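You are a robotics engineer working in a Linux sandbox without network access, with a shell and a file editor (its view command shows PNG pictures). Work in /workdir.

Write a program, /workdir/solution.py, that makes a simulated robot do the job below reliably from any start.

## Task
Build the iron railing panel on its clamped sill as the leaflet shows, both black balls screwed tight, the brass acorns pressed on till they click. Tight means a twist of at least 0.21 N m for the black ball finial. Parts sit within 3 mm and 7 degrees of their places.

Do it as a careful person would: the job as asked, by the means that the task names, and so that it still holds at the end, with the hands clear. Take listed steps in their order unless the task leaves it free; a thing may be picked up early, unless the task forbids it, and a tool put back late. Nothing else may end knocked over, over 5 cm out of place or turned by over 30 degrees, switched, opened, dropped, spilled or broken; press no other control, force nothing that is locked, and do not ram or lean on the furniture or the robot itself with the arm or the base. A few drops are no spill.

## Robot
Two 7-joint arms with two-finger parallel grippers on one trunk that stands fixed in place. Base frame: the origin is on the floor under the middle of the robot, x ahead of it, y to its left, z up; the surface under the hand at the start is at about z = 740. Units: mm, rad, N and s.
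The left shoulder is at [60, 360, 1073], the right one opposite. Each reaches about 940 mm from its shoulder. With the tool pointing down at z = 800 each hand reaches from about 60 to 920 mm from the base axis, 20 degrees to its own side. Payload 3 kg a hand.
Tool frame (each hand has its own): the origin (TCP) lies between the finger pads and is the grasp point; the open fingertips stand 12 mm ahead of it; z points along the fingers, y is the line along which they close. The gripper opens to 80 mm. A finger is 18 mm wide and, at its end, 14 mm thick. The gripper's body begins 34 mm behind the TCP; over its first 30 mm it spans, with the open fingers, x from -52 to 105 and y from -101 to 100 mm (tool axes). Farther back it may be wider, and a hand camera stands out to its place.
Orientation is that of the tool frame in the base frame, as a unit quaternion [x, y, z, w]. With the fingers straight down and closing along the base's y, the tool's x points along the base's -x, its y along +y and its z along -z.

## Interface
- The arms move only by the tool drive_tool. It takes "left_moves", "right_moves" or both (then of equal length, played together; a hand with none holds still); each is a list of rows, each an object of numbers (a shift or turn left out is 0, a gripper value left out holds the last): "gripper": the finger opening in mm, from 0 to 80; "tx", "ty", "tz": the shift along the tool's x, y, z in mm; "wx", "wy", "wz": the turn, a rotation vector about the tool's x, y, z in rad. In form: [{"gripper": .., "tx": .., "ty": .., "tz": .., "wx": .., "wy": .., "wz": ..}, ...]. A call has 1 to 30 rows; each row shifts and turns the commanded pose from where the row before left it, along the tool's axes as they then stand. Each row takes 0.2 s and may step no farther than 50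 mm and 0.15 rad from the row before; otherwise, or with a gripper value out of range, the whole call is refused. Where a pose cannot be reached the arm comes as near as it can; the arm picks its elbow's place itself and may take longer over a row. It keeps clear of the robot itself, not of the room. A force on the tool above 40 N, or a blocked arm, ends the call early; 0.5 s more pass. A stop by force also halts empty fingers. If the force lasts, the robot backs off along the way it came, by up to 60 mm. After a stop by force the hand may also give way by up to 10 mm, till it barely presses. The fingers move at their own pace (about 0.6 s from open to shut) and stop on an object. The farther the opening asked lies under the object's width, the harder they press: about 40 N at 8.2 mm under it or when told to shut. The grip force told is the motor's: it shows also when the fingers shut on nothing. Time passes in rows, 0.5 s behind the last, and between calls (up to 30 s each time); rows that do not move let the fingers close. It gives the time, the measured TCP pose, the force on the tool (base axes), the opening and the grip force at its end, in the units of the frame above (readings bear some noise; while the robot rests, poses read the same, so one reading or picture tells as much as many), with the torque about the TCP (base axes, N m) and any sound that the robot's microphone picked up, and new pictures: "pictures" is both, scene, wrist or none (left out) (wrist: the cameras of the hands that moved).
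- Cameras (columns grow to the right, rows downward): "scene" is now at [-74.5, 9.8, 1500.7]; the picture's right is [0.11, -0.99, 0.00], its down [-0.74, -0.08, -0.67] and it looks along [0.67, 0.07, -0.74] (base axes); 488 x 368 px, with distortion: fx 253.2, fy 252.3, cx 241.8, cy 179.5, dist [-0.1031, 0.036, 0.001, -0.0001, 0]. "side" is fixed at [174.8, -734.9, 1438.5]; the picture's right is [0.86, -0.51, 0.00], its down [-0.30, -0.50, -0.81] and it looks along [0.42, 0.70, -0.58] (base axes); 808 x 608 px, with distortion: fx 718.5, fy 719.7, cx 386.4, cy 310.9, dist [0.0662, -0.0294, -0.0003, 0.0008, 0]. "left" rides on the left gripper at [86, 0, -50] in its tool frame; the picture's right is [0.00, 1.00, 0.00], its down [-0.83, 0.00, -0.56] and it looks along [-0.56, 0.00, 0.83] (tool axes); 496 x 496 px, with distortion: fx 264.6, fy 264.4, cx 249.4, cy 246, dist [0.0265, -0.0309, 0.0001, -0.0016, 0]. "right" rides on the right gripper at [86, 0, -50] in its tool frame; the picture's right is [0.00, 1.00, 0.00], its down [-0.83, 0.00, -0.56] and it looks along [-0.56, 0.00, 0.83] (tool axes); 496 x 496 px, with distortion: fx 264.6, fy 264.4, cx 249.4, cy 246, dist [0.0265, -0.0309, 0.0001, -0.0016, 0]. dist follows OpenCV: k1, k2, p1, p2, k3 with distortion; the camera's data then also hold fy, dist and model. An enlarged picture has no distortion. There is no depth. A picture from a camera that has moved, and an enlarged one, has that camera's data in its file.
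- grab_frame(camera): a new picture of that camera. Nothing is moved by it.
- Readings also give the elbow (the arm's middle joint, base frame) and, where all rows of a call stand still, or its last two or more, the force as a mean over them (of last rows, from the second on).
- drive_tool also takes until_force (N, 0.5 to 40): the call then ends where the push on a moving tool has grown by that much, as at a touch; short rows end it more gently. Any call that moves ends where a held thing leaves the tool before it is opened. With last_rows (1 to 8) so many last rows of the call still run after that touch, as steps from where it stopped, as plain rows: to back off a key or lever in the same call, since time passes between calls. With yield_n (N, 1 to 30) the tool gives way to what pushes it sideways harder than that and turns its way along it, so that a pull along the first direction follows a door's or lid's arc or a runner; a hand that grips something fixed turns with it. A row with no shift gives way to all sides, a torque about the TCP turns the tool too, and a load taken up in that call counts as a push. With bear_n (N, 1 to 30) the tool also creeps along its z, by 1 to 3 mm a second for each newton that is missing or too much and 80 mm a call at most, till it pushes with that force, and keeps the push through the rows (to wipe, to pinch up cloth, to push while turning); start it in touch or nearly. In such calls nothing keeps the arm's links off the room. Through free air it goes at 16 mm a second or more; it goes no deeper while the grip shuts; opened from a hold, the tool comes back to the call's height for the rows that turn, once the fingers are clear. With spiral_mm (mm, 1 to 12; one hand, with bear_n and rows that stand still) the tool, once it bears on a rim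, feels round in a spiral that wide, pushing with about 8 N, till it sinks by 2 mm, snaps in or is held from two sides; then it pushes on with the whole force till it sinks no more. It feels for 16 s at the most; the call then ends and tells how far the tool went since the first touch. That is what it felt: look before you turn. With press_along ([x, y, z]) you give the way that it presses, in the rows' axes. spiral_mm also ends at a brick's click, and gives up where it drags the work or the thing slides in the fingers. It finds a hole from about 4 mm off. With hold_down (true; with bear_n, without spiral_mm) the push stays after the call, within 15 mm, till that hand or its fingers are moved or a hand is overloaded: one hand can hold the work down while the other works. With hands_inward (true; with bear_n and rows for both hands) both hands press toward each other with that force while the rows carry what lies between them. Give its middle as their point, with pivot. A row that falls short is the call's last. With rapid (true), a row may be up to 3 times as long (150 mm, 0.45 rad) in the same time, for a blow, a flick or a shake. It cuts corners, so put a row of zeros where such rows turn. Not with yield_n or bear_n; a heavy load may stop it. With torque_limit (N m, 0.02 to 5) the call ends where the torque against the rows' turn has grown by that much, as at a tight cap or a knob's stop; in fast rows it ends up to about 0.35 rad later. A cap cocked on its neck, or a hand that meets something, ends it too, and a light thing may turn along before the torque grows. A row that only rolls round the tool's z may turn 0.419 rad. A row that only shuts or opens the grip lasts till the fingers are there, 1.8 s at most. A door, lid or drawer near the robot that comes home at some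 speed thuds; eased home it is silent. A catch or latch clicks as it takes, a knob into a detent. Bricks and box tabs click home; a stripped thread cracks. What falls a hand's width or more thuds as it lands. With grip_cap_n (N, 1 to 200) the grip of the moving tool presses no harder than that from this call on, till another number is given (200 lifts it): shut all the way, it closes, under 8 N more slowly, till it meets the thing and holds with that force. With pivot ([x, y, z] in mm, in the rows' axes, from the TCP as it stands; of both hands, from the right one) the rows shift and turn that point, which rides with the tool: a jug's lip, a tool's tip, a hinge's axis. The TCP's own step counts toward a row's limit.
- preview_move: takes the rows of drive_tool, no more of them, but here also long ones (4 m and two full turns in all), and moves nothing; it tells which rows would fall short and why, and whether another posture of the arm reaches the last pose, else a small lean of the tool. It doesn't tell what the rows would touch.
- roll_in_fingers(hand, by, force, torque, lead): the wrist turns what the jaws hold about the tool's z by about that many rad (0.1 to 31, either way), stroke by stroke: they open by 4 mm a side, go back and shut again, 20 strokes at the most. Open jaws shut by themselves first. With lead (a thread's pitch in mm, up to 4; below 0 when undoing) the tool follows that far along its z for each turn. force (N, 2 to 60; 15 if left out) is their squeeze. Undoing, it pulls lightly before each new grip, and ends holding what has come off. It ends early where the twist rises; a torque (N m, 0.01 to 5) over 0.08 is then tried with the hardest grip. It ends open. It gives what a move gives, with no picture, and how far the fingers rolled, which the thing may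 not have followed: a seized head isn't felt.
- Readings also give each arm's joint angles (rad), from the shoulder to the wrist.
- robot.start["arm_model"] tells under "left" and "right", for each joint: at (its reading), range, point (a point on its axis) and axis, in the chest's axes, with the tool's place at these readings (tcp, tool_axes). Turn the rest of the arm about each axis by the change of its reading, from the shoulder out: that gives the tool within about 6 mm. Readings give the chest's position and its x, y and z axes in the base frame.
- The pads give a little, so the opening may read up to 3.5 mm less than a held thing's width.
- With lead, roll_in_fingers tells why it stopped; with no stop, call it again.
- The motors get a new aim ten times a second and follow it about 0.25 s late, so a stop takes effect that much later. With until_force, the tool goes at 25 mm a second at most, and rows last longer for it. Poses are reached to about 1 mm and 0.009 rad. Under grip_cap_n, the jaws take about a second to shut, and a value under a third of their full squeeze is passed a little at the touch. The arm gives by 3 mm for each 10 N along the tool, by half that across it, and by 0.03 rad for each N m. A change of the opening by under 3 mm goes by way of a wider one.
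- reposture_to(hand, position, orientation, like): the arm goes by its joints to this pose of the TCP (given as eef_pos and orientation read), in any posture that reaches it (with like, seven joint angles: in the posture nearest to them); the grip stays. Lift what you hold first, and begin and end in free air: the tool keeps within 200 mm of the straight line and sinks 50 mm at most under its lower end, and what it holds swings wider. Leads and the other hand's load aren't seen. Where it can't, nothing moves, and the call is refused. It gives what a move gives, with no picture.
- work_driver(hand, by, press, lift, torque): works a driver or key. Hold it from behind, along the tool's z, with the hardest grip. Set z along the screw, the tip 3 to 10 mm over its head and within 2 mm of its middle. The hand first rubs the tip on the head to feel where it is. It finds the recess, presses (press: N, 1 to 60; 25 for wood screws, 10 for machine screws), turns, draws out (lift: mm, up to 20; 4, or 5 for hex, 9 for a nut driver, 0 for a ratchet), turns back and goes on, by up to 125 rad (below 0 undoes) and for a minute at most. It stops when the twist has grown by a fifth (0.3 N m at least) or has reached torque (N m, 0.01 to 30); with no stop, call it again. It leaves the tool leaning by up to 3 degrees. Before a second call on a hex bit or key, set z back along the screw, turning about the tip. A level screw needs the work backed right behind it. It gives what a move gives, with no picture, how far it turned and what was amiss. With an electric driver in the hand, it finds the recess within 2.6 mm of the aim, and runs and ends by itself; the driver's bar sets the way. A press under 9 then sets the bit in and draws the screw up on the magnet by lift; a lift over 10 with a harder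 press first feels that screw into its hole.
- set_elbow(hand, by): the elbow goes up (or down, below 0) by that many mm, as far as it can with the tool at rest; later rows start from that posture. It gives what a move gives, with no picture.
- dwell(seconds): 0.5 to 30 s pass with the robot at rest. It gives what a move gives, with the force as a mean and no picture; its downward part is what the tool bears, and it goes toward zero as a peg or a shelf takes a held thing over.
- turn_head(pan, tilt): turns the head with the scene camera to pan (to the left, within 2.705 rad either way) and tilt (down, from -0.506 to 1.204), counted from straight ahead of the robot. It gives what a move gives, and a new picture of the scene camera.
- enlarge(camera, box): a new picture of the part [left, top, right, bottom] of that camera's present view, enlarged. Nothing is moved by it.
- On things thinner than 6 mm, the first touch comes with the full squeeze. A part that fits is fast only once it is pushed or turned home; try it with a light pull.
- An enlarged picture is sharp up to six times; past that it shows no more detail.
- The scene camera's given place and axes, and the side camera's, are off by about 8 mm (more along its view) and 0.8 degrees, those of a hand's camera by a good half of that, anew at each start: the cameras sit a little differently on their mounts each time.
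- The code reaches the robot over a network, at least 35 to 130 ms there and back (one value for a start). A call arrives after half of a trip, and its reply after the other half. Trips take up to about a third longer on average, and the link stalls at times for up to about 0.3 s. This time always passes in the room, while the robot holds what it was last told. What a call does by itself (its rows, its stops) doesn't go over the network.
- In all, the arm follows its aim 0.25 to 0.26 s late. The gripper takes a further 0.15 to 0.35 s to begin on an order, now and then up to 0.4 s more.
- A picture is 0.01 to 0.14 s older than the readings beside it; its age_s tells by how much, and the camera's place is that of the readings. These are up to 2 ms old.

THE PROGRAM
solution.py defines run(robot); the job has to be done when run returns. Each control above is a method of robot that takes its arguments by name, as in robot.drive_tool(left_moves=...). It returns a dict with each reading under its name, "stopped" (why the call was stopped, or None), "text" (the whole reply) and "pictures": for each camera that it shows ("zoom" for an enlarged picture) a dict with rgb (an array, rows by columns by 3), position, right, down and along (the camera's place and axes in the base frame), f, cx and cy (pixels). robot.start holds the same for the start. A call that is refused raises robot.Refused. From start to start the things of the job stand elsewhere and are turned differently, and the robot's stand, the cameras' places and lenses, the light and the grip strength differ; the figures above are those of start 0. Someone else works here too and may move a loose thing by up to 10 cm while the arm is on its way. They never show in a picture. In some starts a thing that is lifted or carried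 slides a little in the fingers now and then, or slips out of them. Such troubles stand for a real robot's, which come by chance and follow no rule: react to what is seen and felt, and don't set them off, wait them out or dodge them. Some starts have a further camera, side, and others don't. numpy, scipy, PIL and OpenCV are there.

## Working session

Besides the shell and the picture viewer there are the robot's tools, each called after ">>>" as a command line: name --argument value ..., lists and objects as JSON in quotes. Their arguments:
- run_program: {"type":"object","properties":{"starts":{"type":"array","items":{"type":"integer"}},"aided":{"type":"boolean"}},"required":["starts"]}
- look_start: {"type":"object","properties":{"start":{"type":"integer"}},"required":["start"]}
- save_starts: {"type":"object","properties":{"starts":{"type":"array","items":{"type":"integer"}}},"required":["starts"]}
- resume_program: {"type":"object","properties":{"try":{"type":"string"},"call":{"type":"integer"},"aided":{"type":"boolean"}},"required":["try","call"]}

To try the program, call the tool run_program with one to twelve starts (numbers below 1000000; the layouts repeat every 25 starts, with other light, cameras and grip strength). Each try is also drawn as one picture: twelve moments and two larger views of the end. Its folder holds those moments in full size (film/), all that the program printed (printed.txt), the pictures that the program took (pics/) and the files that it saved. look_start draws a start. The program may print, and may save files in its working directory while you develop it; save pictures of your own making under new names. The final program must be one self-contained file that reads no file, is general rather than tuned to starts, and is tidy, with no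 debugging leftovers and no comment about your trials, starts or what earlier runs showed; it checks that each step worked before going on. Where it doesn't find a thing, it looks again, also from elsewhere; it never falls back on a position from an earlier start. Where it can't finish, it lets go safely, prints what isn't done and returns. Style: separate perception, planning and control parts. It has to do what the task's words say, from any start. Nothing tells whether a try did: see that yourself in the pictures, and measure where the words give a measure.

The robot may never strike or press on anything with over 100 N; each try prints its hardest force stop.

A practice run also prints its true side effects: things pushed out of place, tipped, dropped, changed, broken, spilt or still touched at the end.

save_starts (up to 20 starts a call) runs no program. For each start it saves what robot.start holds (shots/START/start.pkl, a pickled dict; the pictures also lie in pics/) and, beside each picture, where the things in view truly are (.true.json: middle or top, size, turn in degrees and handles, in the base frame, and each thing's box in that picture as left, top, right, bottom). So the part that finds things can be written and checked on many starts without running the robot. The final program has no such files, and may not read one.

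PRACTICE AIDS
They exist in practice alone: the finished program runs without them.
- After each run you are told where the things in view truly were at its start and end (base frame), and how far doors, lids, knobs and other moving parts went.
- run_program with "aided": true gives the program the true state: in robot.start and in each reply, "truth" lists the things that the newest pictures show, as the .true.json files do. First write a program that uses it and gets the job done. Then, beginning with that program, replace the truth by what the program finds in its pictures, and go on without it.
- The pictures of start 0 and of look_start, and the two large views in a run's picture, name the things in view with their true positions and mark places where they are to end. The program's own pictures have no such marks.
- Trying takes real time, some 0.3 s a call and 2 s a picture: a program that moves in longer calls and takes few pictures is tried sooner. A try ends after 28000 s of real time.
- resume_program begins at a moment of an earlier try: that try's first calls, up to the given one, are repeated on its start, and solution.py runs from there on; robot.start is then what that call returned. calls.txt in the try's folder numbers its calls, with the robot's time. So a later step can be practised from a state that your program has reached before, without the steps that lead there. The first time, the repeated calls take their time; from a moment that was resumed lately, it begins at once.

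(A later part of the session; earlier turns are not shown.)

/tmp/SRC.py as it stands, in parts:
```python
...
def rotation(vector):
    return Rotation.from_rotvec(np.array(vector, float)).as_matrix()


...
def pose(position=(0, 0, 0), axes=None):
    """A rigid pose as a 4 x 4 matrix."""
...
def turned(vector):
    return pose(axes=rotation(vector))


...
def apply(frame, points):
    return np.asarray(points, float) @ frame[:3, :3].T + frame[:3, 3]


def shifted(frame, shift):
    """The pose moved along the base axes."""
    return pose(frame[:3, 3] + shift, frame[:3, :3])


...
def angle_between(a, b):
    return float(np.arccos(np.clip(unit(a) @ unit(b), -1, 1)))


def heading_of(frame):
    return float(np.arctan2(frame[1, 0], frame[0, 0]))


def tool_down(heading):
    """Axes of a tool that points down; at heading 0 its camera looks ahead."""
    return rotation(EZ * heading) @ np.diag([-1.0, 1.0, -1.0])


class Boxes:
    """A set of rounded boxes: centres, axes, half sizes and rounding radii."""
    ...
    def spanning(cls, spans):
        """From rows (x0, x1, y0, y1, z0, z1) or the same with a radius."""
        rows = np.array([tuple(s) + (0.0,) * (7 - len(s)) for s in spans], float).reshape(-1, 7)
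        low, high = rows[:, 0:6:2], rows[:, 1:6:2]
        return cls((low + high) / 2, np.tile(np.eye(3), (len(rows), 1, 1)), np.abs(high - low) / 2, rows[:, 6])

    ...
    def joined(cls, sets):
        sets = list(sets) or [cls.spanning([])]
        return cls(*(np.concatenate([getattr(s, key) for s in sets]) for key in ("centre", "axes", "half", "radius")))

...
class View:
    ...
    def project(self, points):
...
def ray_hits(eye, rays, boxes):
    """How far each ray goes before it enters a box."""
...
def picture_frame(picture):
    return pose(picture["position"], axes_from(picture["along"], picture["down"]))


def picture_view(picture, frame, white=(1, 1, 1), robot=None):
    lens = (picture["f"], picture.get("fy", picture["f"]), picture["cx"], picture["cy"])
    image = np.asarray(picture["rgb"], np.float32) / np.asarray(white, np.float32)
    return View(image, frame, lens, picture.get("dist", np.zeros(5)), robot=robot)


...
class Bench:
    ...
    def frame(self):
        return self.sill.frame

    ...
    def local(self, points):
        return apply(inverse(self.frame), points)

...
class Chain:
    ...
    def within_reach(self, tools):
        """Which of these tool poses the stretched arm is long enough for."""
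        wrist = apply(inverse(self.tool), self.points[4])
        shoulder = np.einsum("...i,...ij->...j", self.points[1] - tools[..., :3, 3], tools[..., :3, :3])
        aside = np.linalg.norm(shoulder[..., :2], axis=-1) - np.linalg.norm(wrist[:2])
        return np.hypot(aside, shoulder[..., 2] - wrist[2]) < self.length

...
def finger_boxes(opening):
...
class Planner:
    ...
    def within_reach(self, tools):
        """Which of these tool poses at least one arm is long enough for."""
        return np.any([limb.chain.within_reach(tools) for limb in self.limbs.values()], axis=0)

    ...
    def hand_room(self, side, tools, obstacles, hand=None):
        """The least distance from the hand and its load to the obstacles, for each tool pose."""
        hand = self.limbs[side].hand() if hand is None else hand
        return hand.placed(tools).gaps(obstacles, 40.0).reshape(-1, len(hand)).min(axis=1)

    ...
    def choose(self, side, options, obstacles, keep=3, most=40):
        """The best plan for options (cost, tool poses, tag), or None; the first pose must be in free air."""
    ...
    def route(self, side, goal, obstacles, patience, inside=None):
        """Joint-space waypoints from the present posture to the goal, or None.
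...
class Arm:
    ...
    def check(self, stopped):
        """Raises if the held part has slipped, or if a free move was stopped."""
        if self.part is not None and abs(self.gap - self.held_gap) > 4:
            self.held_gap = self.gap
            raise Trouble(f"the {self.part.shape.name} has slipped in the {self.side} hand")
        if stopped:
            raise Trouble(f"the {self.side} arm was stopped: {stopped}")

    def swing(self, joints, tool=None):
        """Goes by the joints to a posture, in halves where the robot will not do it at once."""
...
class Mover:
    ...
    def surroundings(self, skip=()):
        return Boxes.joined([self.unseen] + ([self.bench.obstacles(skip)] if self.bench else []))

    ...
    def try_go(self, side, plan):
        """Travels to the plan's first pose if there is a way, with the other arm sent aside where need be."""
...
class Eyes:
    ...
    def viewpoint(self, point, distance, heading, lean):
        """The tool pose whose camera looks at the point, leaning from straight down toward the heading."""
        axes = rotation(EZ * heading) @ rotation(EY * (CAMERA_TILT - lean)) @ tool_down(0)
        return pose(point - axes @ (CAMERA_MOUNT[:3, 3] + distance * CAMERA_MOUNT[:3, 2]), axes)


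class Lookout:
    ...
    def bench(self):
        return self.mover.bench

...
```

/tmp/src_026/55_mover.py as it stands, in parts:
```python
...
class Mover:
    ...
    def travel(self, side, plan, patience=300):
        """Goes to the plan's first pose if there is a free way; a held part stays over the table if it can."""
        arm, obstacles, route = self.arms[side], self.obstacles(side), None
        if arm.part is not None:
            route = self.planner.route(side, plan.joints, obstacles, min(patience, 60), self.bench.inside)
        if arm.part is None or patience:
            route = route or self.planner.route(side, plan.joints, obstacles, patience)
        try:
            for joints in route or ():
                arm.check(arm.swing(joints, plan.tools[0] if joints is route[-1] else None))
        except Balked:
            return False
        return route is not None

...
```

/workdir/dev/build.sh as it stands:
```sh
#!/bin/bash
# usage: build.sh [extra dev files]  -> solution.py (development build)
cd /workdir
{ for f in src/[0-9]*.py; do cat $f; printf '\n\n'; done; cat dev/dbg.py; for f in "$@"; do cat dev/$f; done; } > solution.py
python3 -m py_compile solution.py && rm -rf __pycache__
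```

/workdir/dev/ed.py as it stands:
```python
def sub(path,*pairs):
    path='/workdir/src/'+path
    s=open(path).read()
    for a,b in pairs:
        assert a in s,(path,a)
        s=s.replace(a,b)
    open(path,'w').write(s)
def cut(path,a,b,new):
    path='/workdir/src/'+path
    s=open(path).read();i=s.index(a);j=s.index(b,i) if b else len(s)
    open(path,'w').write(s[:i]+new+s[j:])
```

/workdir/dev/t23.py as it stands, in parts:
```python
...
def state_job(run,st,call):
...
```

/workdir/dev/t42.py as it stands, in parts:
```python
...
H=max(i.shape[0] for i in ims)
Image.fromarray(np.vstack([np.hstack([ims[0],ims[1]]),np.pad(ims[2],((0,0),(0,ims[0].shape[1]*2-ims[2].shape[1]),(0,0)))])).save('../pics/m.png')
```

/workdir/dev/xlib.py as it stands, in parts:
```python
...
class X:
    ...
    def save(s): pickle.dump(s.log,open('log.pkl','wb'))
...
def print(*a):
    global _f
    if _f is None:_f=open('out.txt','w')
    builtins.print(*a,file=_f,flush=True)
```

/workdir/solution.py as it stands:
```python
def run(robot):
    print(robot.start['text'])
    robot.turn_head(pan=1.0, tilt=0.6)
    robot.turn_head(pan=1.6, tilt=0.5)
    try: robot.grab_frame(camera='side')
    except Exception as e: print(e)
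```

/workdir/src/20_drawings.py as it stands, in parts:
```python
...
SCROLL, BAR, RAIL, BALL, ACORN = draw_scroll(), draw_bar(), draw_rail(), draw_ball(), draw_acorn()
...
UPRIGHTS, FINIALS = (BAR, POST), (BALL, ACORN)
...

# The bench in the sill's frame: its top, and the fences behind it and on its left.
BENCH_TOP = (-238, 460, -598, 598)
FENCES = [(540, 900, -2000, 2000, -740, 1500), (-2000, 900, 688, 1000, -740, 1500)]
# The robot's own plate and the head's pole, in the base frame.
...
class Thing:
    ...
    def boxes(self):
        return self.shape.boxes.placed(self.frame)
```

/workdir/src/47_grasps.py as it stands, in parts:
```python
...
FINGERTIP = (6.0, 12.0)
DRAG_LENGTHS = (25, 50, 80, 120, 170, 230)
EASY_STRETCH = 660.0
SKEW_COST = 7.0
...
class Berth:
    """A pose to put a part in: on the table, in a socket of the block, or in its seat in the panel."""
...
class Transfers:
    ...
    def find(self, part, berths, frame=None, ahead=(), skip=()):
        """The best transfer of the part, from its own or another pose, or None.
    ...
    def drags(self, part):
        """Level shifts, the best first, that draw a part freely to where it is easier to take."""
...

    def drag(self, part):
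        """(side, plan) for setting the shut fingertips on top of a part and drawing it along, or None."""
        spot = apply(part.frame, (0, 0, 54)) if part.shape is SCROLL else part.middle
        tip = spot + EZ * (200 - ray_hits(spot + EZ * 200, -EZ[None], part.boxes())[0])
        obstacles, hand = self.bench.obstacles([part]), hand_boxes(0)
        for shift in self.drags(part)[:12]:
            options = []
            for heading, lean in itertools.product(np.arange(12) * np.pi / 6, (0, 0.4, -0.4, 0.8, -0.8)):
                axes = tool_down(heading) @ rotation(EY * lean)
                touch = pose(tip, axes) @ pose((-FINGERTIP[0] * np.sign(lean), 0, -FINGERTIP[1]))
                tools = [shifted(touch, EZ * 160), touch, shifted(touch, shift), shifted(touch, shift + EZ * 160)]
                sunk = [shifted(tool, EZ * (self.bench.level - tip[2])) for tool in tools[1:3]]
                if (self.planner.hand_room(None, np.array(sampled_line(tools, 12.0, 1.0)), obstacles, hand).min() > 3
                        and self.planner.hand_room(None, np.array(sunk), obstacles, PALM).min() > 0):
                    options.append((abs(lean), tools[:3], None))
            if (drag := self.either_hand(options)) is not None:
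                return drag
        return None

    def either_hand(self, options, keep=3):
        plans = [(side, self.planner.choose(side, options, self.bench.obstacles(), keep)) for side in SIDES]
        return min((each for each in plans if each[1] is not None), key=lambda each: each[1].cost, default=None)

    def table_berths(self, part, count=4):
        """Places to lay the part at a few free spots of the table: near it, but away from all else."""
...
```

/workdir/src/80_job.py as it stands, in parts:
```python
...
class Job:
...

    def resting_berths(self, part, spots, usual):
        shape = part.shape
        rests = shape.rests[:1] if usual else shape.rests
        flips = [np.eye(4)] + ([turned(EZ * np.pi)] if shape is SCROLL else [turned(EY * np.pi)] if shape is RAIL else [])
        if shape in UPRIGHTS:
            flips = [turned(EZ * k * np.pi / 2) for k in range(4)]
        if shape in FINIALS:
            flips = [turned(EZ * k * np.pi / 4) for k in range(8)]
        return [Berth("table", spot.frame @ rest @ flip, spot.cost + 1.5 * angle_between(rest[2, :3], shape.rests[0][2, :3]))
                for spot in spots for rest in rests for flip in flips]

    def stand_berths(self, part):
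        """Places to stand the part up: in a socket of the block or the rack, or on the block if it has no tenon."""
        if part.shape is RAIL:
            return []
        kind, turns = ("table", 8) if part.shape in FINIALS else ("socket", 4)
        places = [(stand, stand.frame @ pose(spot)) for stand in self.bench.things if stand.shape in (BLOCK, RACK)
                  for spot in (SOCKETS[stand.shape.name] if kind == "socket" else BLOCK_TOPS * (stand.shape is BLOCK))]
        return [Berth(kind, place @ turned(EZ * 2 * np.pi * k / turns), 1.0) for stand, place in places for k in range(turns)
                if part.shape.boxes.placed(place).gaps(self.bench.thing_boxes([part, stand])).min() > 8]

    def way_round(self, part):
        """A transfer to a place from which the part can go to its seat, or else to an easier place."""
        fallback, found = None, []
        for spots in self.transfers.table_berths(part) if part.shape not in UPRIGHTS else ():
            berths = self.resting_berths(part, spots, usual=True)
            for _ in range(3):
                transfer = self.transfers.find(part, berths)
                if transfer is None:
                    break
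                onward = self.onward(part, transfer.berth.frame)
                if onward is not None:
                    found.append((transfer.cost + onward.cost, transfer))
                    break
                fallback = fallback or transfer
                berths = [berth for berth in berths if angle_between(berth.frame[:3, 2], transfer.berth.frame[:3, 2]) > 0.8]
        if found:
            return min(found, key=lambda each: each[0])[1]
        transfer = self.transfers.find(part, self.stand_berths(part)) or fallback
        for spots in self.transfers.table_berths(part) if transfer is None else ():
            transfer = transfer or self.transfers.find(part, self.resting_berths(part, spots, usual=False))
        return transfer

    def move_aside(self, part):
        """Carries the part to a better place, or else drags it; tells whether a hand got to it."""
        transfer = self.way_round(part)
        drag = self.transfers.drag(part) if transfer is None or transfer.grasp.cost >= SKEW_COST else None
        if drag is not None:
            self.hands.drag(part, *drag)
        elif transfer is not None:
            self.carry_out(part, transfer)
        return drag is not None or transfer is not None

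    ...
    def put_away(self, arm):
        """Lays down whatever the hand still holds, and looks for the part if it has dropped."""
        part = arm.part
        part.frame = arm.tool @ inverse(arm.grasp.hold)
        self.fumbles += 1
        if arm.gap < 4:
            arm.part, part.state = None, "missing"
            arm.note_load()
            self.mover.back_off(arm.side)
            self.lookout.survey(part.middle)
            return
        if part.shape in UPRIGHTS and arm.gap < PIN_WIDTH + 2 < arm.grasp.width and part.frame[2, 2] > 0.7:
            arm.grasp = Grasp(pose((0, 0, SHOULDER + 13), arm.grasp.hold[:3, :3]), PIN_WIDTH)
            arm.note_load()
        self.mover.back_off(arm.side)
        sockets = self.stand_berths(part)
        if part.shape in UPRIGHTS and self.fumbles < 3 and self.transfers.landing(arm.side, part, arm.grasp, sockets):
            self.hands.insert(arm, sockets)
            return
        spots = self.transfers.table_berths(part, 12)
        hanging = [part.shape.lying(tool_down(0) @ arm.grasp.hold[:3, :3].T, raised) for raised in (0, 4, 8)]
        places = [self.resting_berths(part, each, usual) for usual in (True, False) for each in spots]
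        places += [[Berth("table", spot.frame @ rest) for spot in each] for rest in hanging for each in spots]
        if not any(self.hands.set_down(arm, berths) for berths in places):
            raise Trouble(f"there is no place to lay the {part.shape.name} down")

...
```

View /workdir/pics/m.png

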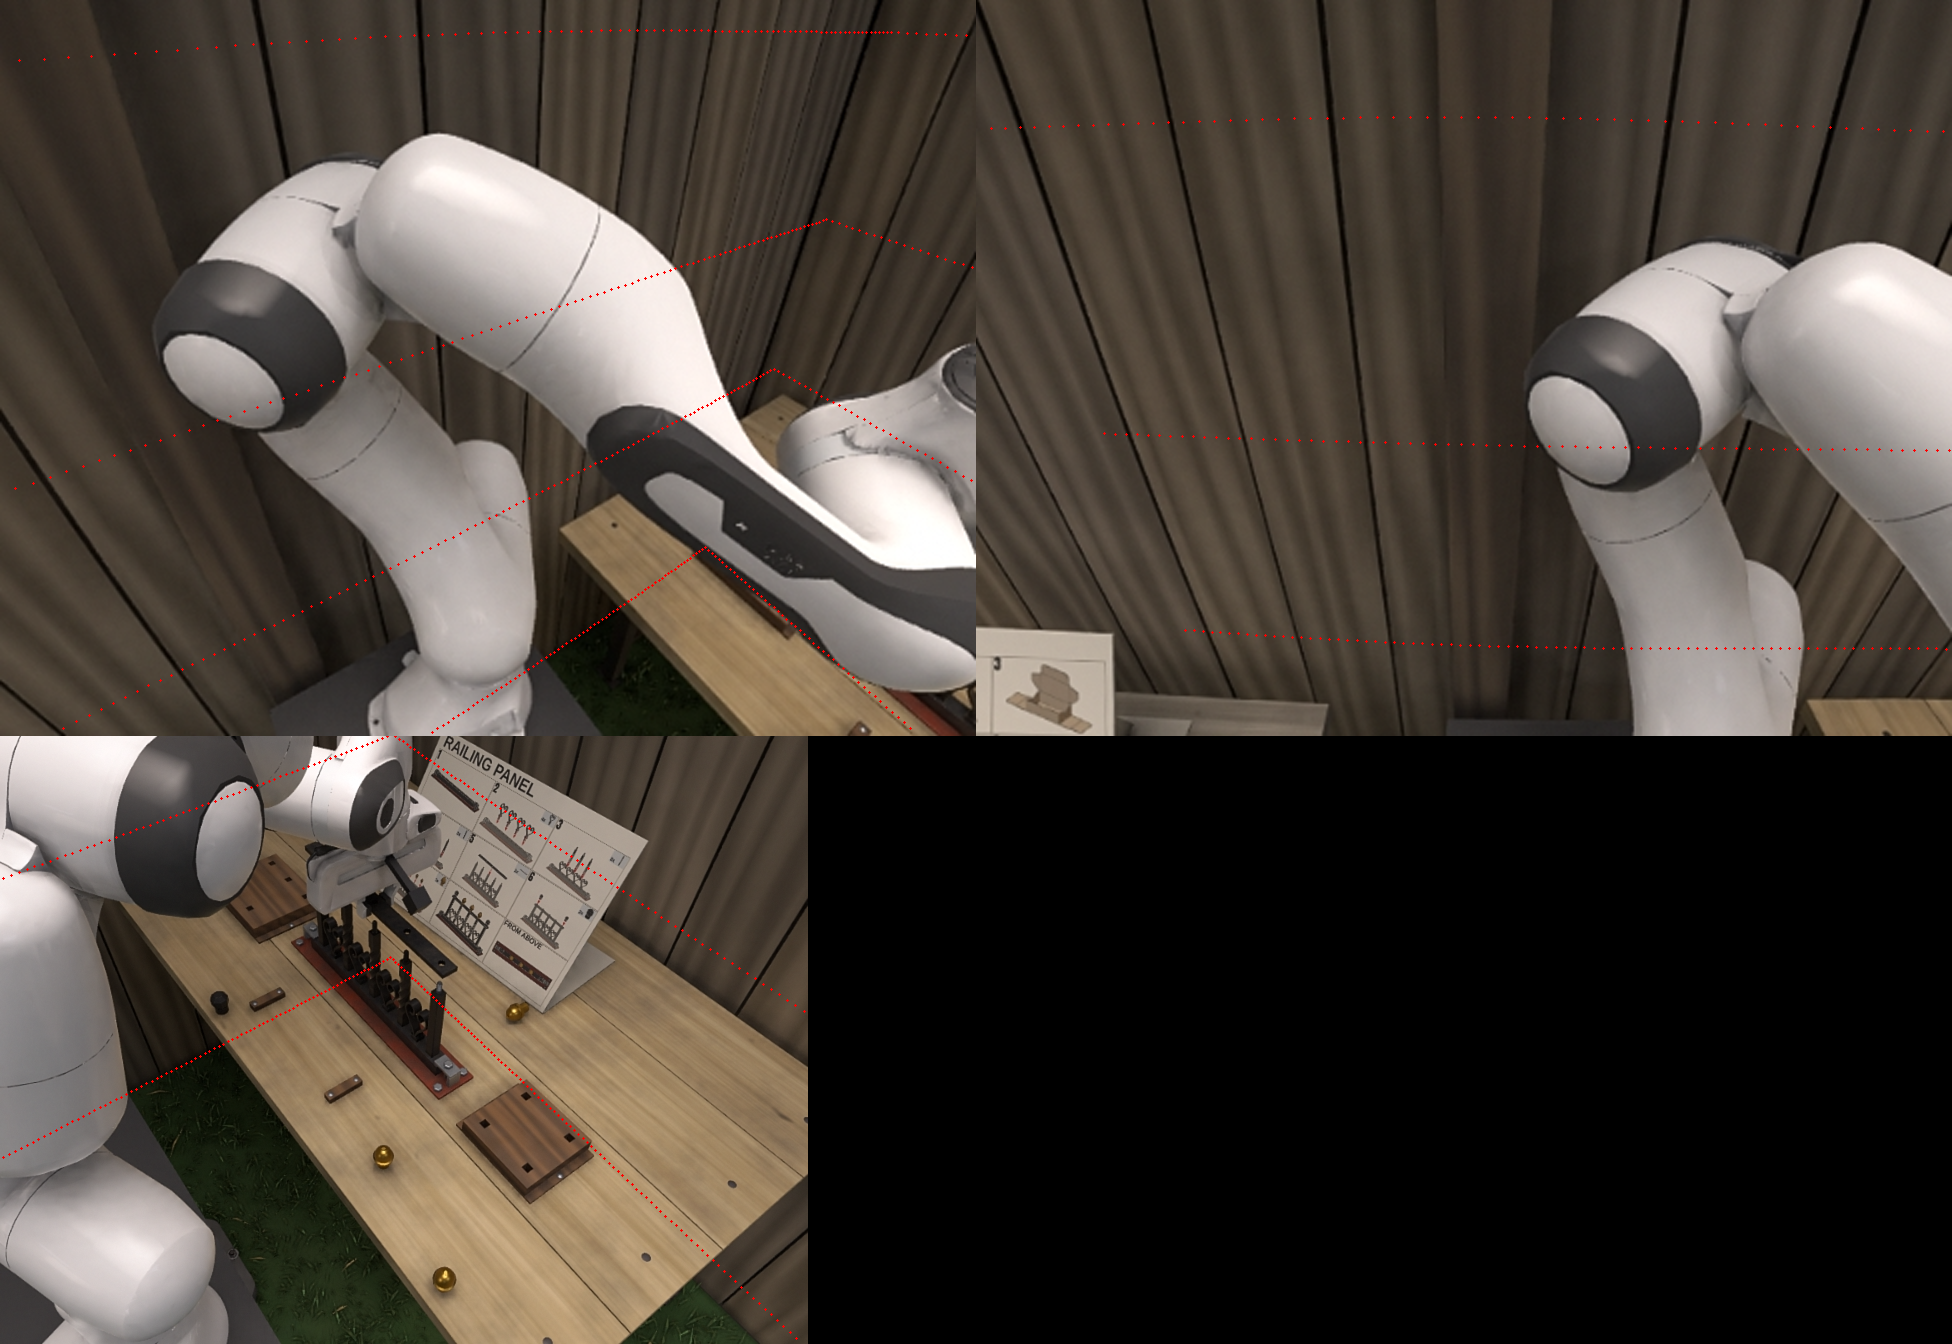

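```bash
cd /workdir; cat > dev/e7.py <<'E'
def run(robot):
    job=Job(robot)
    for pan in (0.9,1.4,1.9,2.4,-1.5,-2.3):
        robot.turn_head(pan=pan,tilt=0.25)
    for side,eye,pt in (('right',(480,-80,1330),(-150,560,1330)),('right',(300,-250,1400),(-150,560,1400)),('left',(560,380,1300),(-150,560,1300))):
        eye,pt=np.array(eye,float),np.array(pt,float);d=pt-eye
        opts=[(abs(l-1.5)+abs(h),[job.eyes.viewpoint(pt,np.linalg.norm(d),np.arctan2(d[1],d[0]),l)@turned(EZ*h)],None) for l in (1.5,1.35,1.2) for h in (0,0.3,-0.3,0.6,-0.6)]
        S=Boxes.joined([job.mover.surroundings(),Boxes.spanning([(-900,900,560,900,0,2000)])])
        job.mover.unseen=S
        plan=job.mover.planner.choose(side,opts,S)
        print(side,plan is not None)
        if plan and job.mover.try_go(side,plan):
            robot.dwell(seconds=0.5);robot.grab_frame(camera=side)
E
dev/build.sh e7.py
```

```text
(no output)
```

>>> resume_program --try "026_start70" --call 1

```text
start 70: the program ran to its end; ended at 26 s after 17 calls; force stops 0; side effects: none; picture: runs/033_start70/film.png
truly, at the start (base frame, mm): twisted bar middle [605.0, 315.0, 835.0], turned -90.0 degrees; twisted bar middle [605.0, 255.0, 835.0], turned -90.0 degrees; twisted bar middle [605.0, 195.0, 835.0], turned -90.0 degrees; plain end post middle [505.0, 285.0, 834.0], turned -90.0 degrees; plain end post middle [505.0, 225.0, 834.0], turned -90.0 degrees; heart scroll middle [453.0, -419.0, 748.0], turned -87.0 degrees; heart scroll middle [364.0, -203.0, 748.0], turned 171.0 degrees; heart scroll middle [507.0, -197.0, 750.0], turned 34.0 degrees; heart scroll middle [765.0, -410.0, 748.0], turned -80.0 degrees; punched top rail middle [425.0, -80.0, 756.0], turned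 -90.0 degrees; black ball finial middle [355.0, 60.0, 759.0], turned -106.0 degrees; black ball finial middle [769.0, 281.0, 759.0], turned 48.0 degrees; brass acorn finial middle [632.0, -235.0, 761.0], turned 32.0 degrees; brass acorn finial middle [360.0, -507.0, 761.0], turned -39.0 degrees; brass acorn finial middle [400.0, -327.0, 761.0], turned 22.0 degrees; leaflet middle [855.0, -42.0, 873.0], turned -86.0 degrees
truly, at the end (base frame, mm): twisted bar middle [605.0, 315.0, 835.0], turned -90.0 degrees; twisted bar middle [605.0, 255.0, 835.0], turned -90.0 degrees; twisted bar middle [605.0, 195.0, 835.0], turned -90.0 degrees; plain end post middle [505.0, 285.0, 834.0], turned -90.0 degrees; plain end post middle [505.0, 225.0, 834.0], turned -90.0 degrees; heart scroll middle [453.0, -419.0, 748.0], turned -87.0 degrees; heart scroll middle [364.0, -203.0, 748.0], turned 171.0 degrees; heart scroll middle [507.0, -197.0, 750.0], turned 34.0 degrees; heart scroll middle [765.0, -410.0, 748.0], turned -80.0 degrees; punched top rail middle [425.0, -80.0, 756.0], turned -90.0 degrees; black ball finial middle [355.0, 60.0, 759.0], turned -106.0 degrees; black ball finial middle [769.0, 281.0, 759.0], turned 48.0 degrees; brass acorn finial middle [632.0, -235.0, 761.0], turned 32.0 degrees; brass acorn finial middle [360.0, -507.0, 761.0], turned -39.0 degrees; brass acorn finial middle [400.0, -327.0, 761.0], turned 22.0 degrees
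right True
right True
left True
```

```bash
cd /workdir; ls runs/033_start70/pics; python3 - <<'E'
import glob,numpy as np,cv2
from PIL import Image
F=sorted(f for f in glob.glob('runs/033_start70/pics/*.png') if not f.split('/')[-1].startswith('000'))
print(F)
ims=[]
for f in F:
    im=np.array(Image.open(f).convert('RGB')).astype(float)/255
    im=(np.clip(im*1.8,0,1)**.8*255).astype('uint8')
    c=np.zeros((500,500,3),'uint8');c[:min(500,im.shape[0]),:min(500,im.shape[1])]=im[:500,:500];ims.append(c)
while len(ims)%3: ims.append(ims[0]*0)
Image.fromarray(np.vstack([np.hstack(ims[k:k+3]) for k in range(0,len(ims),3)])).save('pics/m.png')
E
```

```text
002_scene.json
002_scene.png
003_scene.json
003_scene.png
004_scene.json
004_scene.png
005_scene.json
005_scene.png
006_scene.json
006_scene.png
007_scene.json
007_scene.png
012_right.json
012_right.png
015_right.json
015_right.png
020_left.json
020_left.png
['runs/033_start70/pics/002_scene.png', 'runs/033_start70/pics/003_scene.png', 'runs/033_start70/pics/004_scene.png', 'runs/033_start70/pics/005_scene.png', 'runs/033_start70/pics/006_scene.png', 'runs/033_start70/pics/007_scene.png', 'runs/033_start70/pics/012_right.png', 'runs/033_start70/pics/015_right.png', 'runs/033_start70/pics/020_left.png']
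```

View /workdir/pics/m.png

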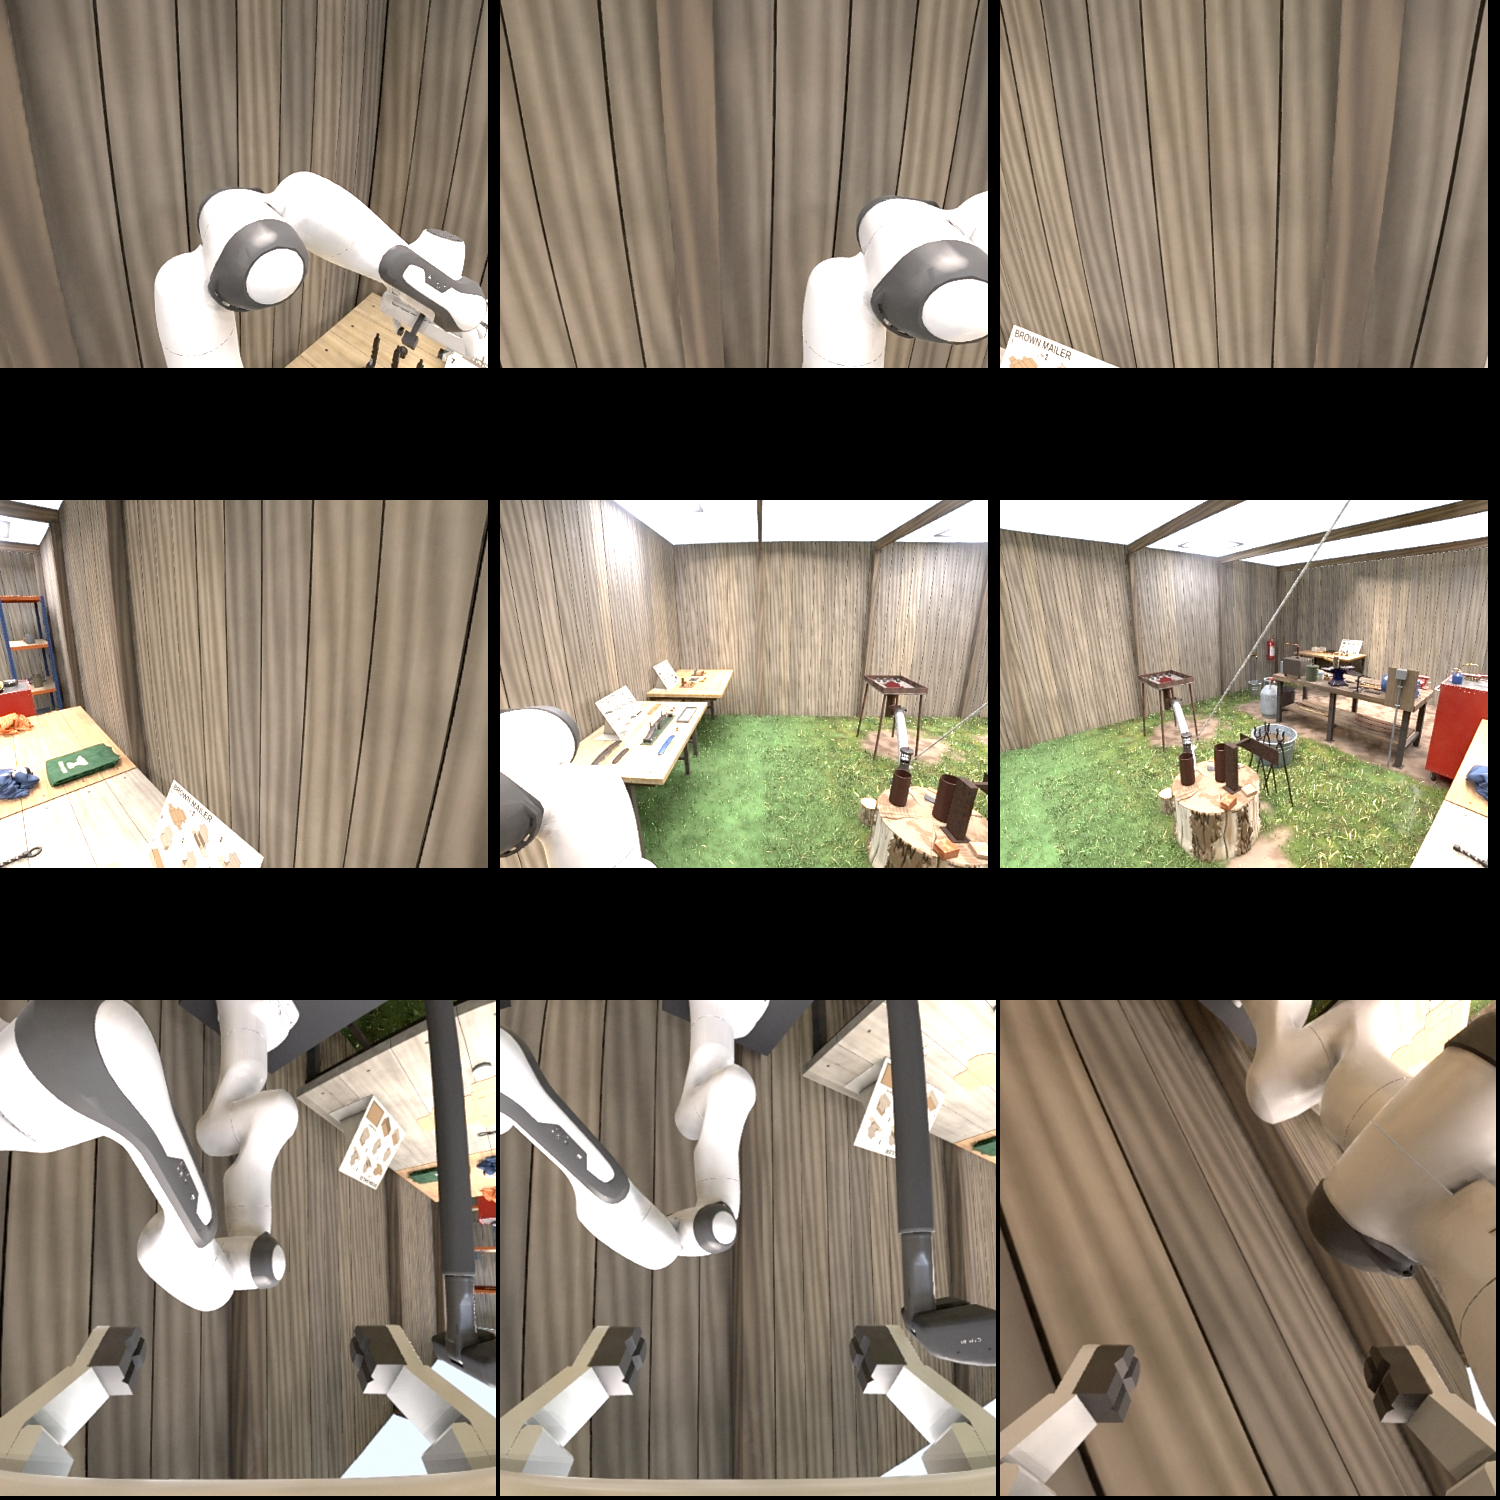

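```bash
cd /workdir/dev; cat > t43.py <<'E'
from t23 import *
import json
job=state_job(26,70,500);b=job.bench
rows=[]
for n,z in (('003_scene',1500),('004_scene',1500),('012_right',1600),('015_right',1650),('020_left',1450)):
    J=json.load(open(f'../runs/033_start70/pics/{n}.json'));im=np.array(Image.open(f'../runs/033_start70/pics/{n}.png').convert('RGB'))
    p=dict(J);p['rgb']=im;v=picture_view(p,picture_frame(p))
    # top-view smear: colour of the ray through each (x,y) at height z
    X,Y=np.meshgrid(np.arange(-900,-500,1.),np.arange(760,560,-1.))
    P=apply(b.frame,np.stack([X,Y,np.full(X.shape,z-740.)],-1).reshape(-1,3))
    U=v.project(P).reshape(*X.shape,2).astype('float32')
    s=cv2.remap(im,U[...,0],U[...,1],cv2.INTER_LINEAR).astype(float);s=np.clip(s/np.percentile(s,95),0,1)*255
    s=cv2.resize(s.astype('uint8'),None,fx=2,fy=2)
    for x in range(0,400,50): s[:,2*x][::6]=(255,0,0)
    for y in (688,650,600): s[2*(760-y)][::6]=(0,255,0)
    cv2.putText(s,n+' eye '+str(b.local(v.eye).round()),(5,20),0,.6,(255,255,0),1)
    rows.append(s)
rows.append(rows[0]*0)
Image.fromarray(np.vstack([np.hstack(rows[k:k+2]) for k in (0,2,4)])).save('../pics/m.png')
E
python3 t43.py
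```

```text
(no output)
```

View /workdir/pics/m.png

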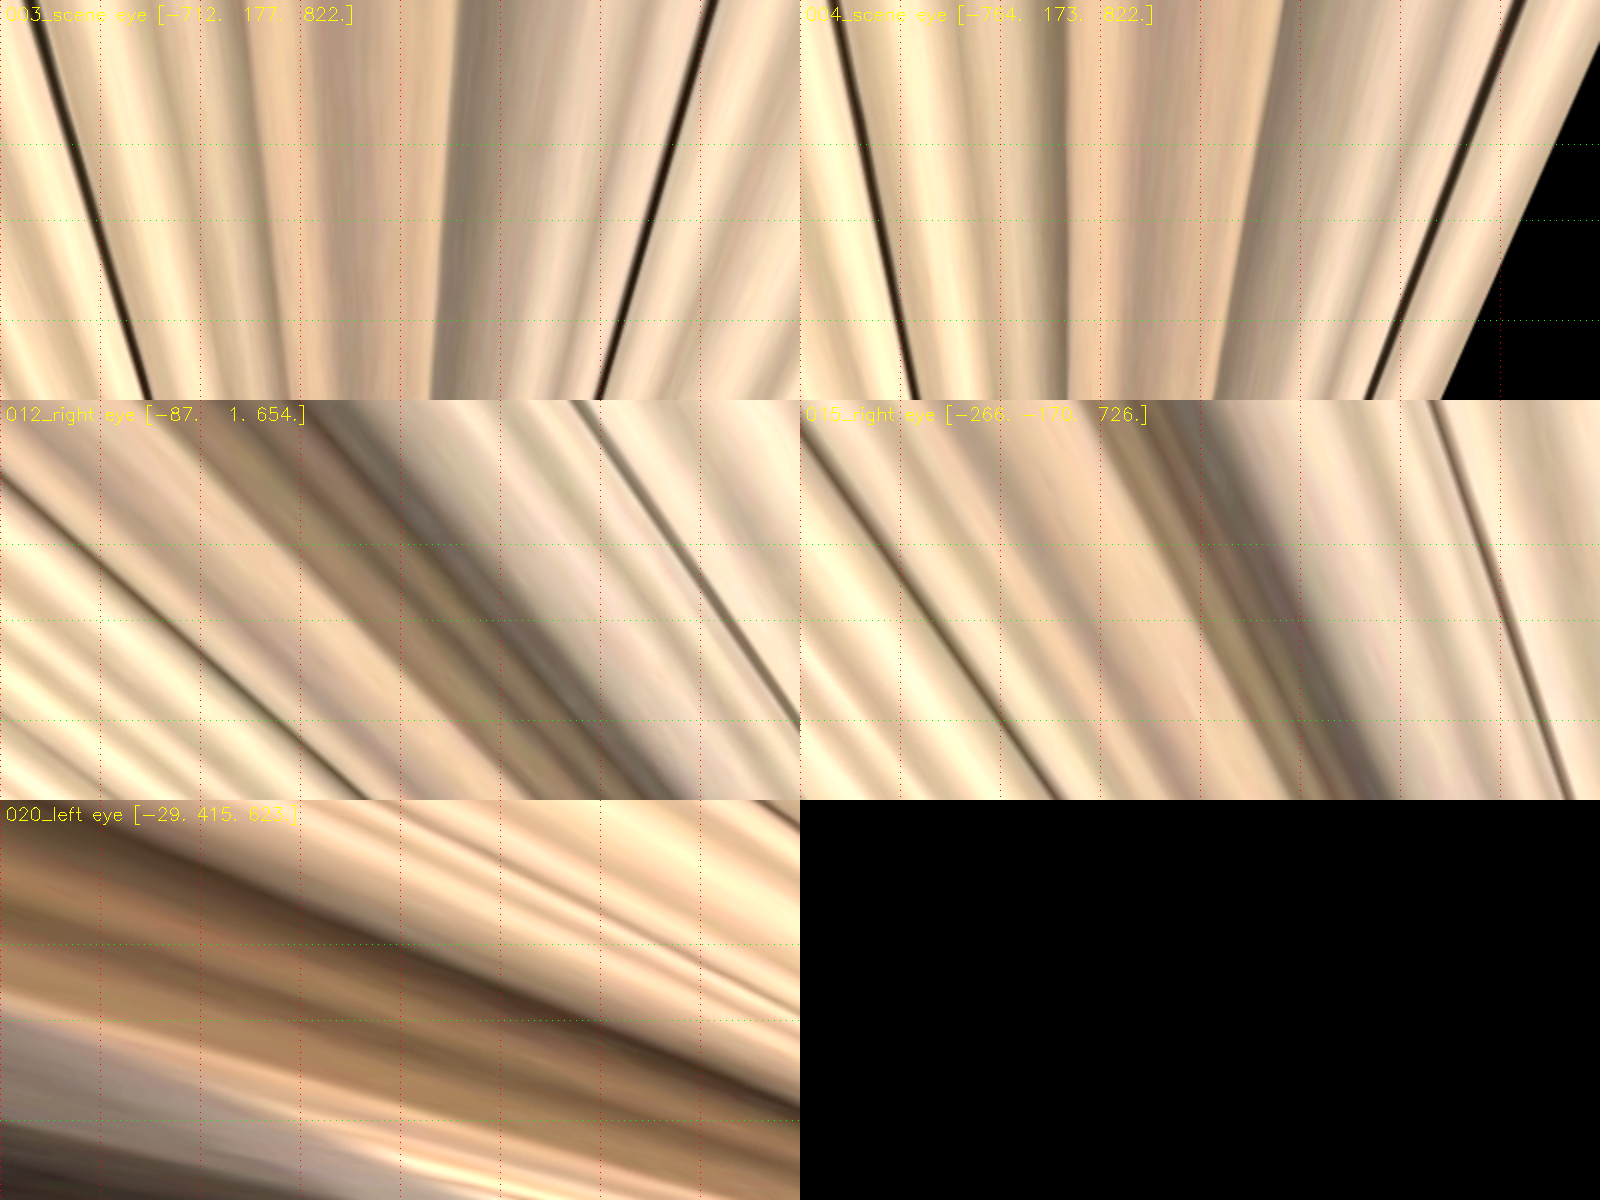

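```bash
cd /workdir/dev; cat > e_1.py <<'E'
from ed import *
sub('20_drawings.py',
("# The bench in the sill's frame: its top, and the fences behind it and on its left.","# The bench in the sill's frame: its top, the fences behind it and on its left, and a fence post."),
("(-2000, 900, 688, 1000, -740, 1500)]","(-2000, 900, 684, 1000, -740, 1500), (-775, -672, 596, 700, -740, 1500)]"))
sub('55_mover.py',
("""                arm.check(arm.swing(joints, plan.tools[0] if joints is route[-1] else None))
""","""                start = arm.limb.joints
                stopped = arm.swing(joints, plan.tools[0] if joints is route[-1] else None)
                arm.check(None)
                if stopped:
                    arm.swing(start)
                    arm.check(stopped)
"""))
cut('47_grasps.py',"    def drag(self, part):","    def either_hand",'''    def touches(self, part, obstacles):
        """(cost, tool pose) of the ways to set the shut fingertips on top of a part."""
        along = part.frame[:3, 1 if part.shape is RAIL else 2]
        centre = apply(part.frame, (0, 0, 54)) if part.shape is SCROLL else part.middle
        touches = []
        for offset in TOUCH_OFFSETS.get(part.shape.name, (0,)):
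            spot = centre + offset * along + EZ * 200
            tip = spot - EZ * ray_hits(spot, -EZ[None], part.boxes())[0]
            for heading, lean in itertools.product(np.arange(24) * np.pi / 12, DRAG_LEANS):
                axes = tool_down(heading_of(self.bench.frame) + heading) @ rotation(EY * lean)
                touch = pose(tip, axes) @ pose((-FINGERTIP[0] * np.sign(lean), 0, -FINGERTIP[1]))
                touches.append((abs(lean) + 1.5 * abs(offset) / part.shape.reach, touch))
        tools = np.array([touch for _, touch in touches])
        return list(itertools.compress(touches, self.planner.within_reach(tools) & self.slides_free(tools, [np.zeros(3)], obstacles)))

    def slides_free(self, touches, shifts, obstacles):
        """Which of these poses of the shut hand stay clear when shifted so, even should the fingertips sink a little."""
        free = np.ones(len(touches), bool)
        for shift in shifts:
            tools = touches[free] + pose(shift) - np.eye(4)
            free[free] = ((self.planner.hand_room(None, tools, obstacles, finger_boxes(0)) > 1.5)
                          & (self.planner.hand_room(None, tools, obstacles, PALM) > 4))
        return free

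    def drag(self, part):
        """(side, plan) for setting the shut fingertips on top of a part and drawing it along, or None."""
        obstacles = self.bench.obstacles([part])
        touches = self.touches(part, obstacles)
        for shift in self.drags(part)[:20] if touches else ():
            heights = np.arange(0, DRAG_HEIGHT + 1, 12)[:, None] * EZ
            way = [*np.linspace(0 * shift, shift, 2 + int(np.linalg.norm(shift) / 12)), *heights, *(shift + heights)]
            free = self.slides_free(np.array([touch for _, touch in touches]), way, obstacles)
            drag = self.either_hand([(cost, [shifted(touch, EZ * DRAG_HEIGHT), touch, shifted(touch, shift)], None)
                                     for cost, touch in itertools.compress(touches, free)])
            if drag is not None:
                return drag
        return None

''')
sub('47_grasps.py',
("DRAG_LENGTHS = (25, 50, 80, 120, 170, 230)\n","""DRAG_LENGTHS, DRAG_HEIGHT = (25, 50, 80, 120, 170, 230), 216
DRAG_LEANS = (0, 0.15, -0.15, 0.3, -0.3, 0.45, -0.45, 0.6, -0.6, 0.8, -0.8)
TOUCH_OFFSETS = {"rail": (0, -50, 50, -105, 105, -160, 160), "bar": (0, -55, 55), "post": (0, -55, 55)}
"""),
("stay clear when shifted so, even should the fingertips sink a little.","stay clear under all the shifts."))
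cut('80_job.py',"    def resting_berths","    def stand_berths",'''    def resting_berths(self, part, spots, rest):
        shape = part.shape
        flips = [np.eye(4)] + ([turned(EZ * np.pi)] if shape is SCROLL else [turned(EY * np.pi)] if shape is RAIL else [])
        if shape in UPRIGHTS + FINIALS:
            flips = [turned(EZ * turn) for turn in np.arange(0, 6.2, shape.period or np.pi / 4)]
        return [Berth("table", spot.frame @ rest @ flip, spot.cost) for spot in spots for flip in flips]

''')
cut('80_job.py',"    def way_round","    def move_aside",'''    def way_round(self, part):
        """A transfer to a place from which the part can go to its seat, or else to an easier place."""
        usual, *others = part.shape.rests
        places, fallback, found = self.transfers.table_berths(part), None, []
        for spots in places if part.shape not in UPRIGHTS else ():
            berths = self.resting_berths(part, spots, usual)
            for _ in range(3):
                transfer = self.transfers.find(part, berths)
                if transfer is None:
                    break
                onward = self.onward(part, transfer.berth.frame)
                if onward is not None:
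                    found.append((transfer.cost + onward.cost, transfer))
                    break
                fallback = fallback or transfer
                berths = [berth for berth in berths if angle_between(berth.frame[:3, 2], transfer.berth.frame[:3, 2]) > 0.8]
        if found:
            return min(found, key=lambda each: each[0])[1]
        transfer = self.transfers.find(part, self.stand_berths(part)) or fallback
        for rest, spots in itertools.product([usual] * (part.shape in UPRIGHTS) + others, places):
            transfer = transfer or self.transfers.find(part, self.resting_berths(part, spots, rest))
        return transfer

''')
sub('80_job.py',
("places = [self.resting_berths(part, each, usual) for usual in (True, False) for each in spots]","places = [self.resting_berths(part, each, rest) for rest in part.shape.rests for each in spots]"))
E
python3 e_1.py; (python3 mc.py 0 60 ball bar > /tmp/mc1.txt 2>&1 &) ; timeout 570 python3 mc.py 0 60 post rail acorn; cat /tmp/mc1.txt
```

```text
  post 20 FAIL [ 88. -35.   8.] ax [-0.5  0.9  0. ] str 686 ['drag50', 'drag25', 'drag25', 'drag25', 'drag25', 'drag25'] fitted 7
post 59 60 {'': 46, 'drag': 11, 'drag+socket': 1, 'table': 1, 'FAIL': 1} 65 s
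  rail 6 FAIL [ 85. -80.   4.] ax [-0.2 -1.   0. ] str 622 ['drag25', 'drag24', 'drag25', 'drag25', 'drag25', 'drag25'] fitted 9
  rail 8 FAIL [ 61. -83.   4.] ax [ 0. -1.  0.] str 460 ['drag120', 'drag25', 'drag24', 'drag24', 'drag24', 'drag24'] fitted 9
  rail 17 FAIL [ 74. -21.   4.] ax [-0.2  1.   0. ] str 501 ['drag119', 'drag25', 'drag24', 'drag24', 'drag24', 'drag24'] fitted 9
  rail 48 FAIL [113.  45.   4.] ax [ 0.2 -1.   0. ] str 640 ['drag24', 'drag25', 'drag25', 'drag25', 'drag25', 'drag25'] fitted 9
  rail 49 FAIL [ 85. -81.   4.] ax [-0.2 -1.   0. ] str 640 ['drag25', 'drag25', 'drag25', 'drag25', 'drag25', 'drag25'] fitted 9
rail 55 60 {'drag': 6, '': 49, 'FAIL': 5} 293 s
  acorn 0 FAIL [143.  47.  14.] ax [ 0.8 -0.5 -0.3] str 711 [] fitted 14
  acorn 3 FAIL [29. 36. 27.] ax [0. 0. 1.] str 615 [] fitted 12
  acorn 26 ok [81. 94. 14.] ax [-0.7 -0.6 -0.3] str 636 ['drag120', 'table3', 'table3'] fitted 12
  acorn 56 FAIL [125.  99.  14.] ax [-0.1  0.9 -0.3] str 649 ['drag25', 'drag25', 'drag25', 'drag25', 'drag25', 'drag25'] fitted 14
acorn 57 60 {'FAIL': 3, '': 45, 'table': 6, 'drag+table': 2, 'drag': 3, 'drag+table+table': 1} 179 s
  ball 2 ok [ 54. -99.  18.] ax [-0.5 -0.5 -0.7] str 627 ['drag120', 'table6', 'table3', 'table4'] fitted 11
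  ball 3 FAIL [29. 36. 25.] ax [0. 0. 1.] str 615 [] fitted 10
  ball 5 ok [  42. -231.   19.] ax [-0.  0. -1.] str 581 ['table3', 'table2', 'table4'] fitted 10
  ball 8 ok [  63. -173.   18.] ax [-0.1  0.7 -0.7] str 431 ['drag24', 'drag50', 'table3', 'table5'] fitted 10
  ball 10 ok [ -55. -154.   19.] ax [ 0.  0. -1.] str 325 ['table4', 'table2', 'table10'] fitted 11
  ball 18 ok [ -68. -451.   19.] ax [-0. -0. -1.] str 442 ['table1', 'table4', 'table6'] fitted 10
  ball 21 ok [-76. 202.  19.] ax [ 0.  0. -1.] str 423 ['table3', 'table1', 'table7'] fitted 10
  ball 26 ok [81. 94. 19.] ax [-0. -0. -1.] str 636 ['drag79', 'table3', 'table2', 'table2', 'table4'] fitted 10
  ball 29 ok [262. 390.  19.] ax [ 0.  0. -1.] str 767 ['table2', 'table2', 'table4'] fitted 10
  ball 31 FAIL [ 131. -313.   13.] ax [0.7 0.7 0. ] str 598 ['drag80', 'table1', 'table1', 'table1', 'table1', 'table1'] fitted 11
  ball 32 ok [116. 357.  19.] ax [-0.  0. -1.] str 621 ['table2', 'table2', 'table3'] fitted 10
  ball 36 FAIL [-190.  -43.   19.] ax [-0.  0. -1.] str 396 ['table4', 'table2', 'table1', 'table1', 'table1', 'table1'] fitted 10
  ball 39 ok [133. 194.  18.] ax [ 0.4 -0.6 -0.7] str 654 ['table2', 'table2', 'table5'] fitted 11
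  ball 43 ok [-76. -86.  18.] ax [ 0.7  0.3 -0.7] str 511 ['table4', 'table2', 'table4'] fitted 10
  ball 44 ok [-71.  78.  18.] ax [ 0.7  0.3 -0.7] str 483 ['table3', 'table3', 'table3', 'table5'] fitted 10
  ball 45 FAIL [ 80. -99.  18.] ax [-0.2 -0.7 -0.7] str 648 ['drag24', 'drag25', 'drag25', 'drag25', 'drag25', 'drag25'] fitted 11
  ball 50 ok [ 58. 511.  19.] ax [-0. -0. -1.] str 421 ['table1', 'table2', 'table4'] fitted 11
  ball 54 ok [87. 34. 19.] ax [-0. -0. -1.] str 649 ['table3', 'table1', 'table5'] fitted 10
  ball 57 FAIL [109. -70.  18.] ax [ 0.3  0.7 -0.7] str 666 ['table6', 'table3', 'table3', 'table3', 'table3', 'table3'] fitted 11
ball 55 60 {'table+table': 10, '': 11, 'drag+table+table+table': 1, 'FAIL': 5, 'table+table+table': 10, 'table': 18, 'drag+drag+table+table': 1, 'drag+table': 2, 'drag+table+table+table+table': 1, 'table+table+table+table': 1} 352 s
  bar 20 FAIL [ 88. -35.   8.] ax [-0.5  0.9  0. ] str 686 ['drag50', 'drag25', 'drag25', 'drag25', 'drag25', 'drag25'] fitted 5
bar 59 60 {'': 42, 'drag': 14, 'table': 1, 'FAIL': 1, 'socket': 1, 'table+socket': 1} 64 s
```

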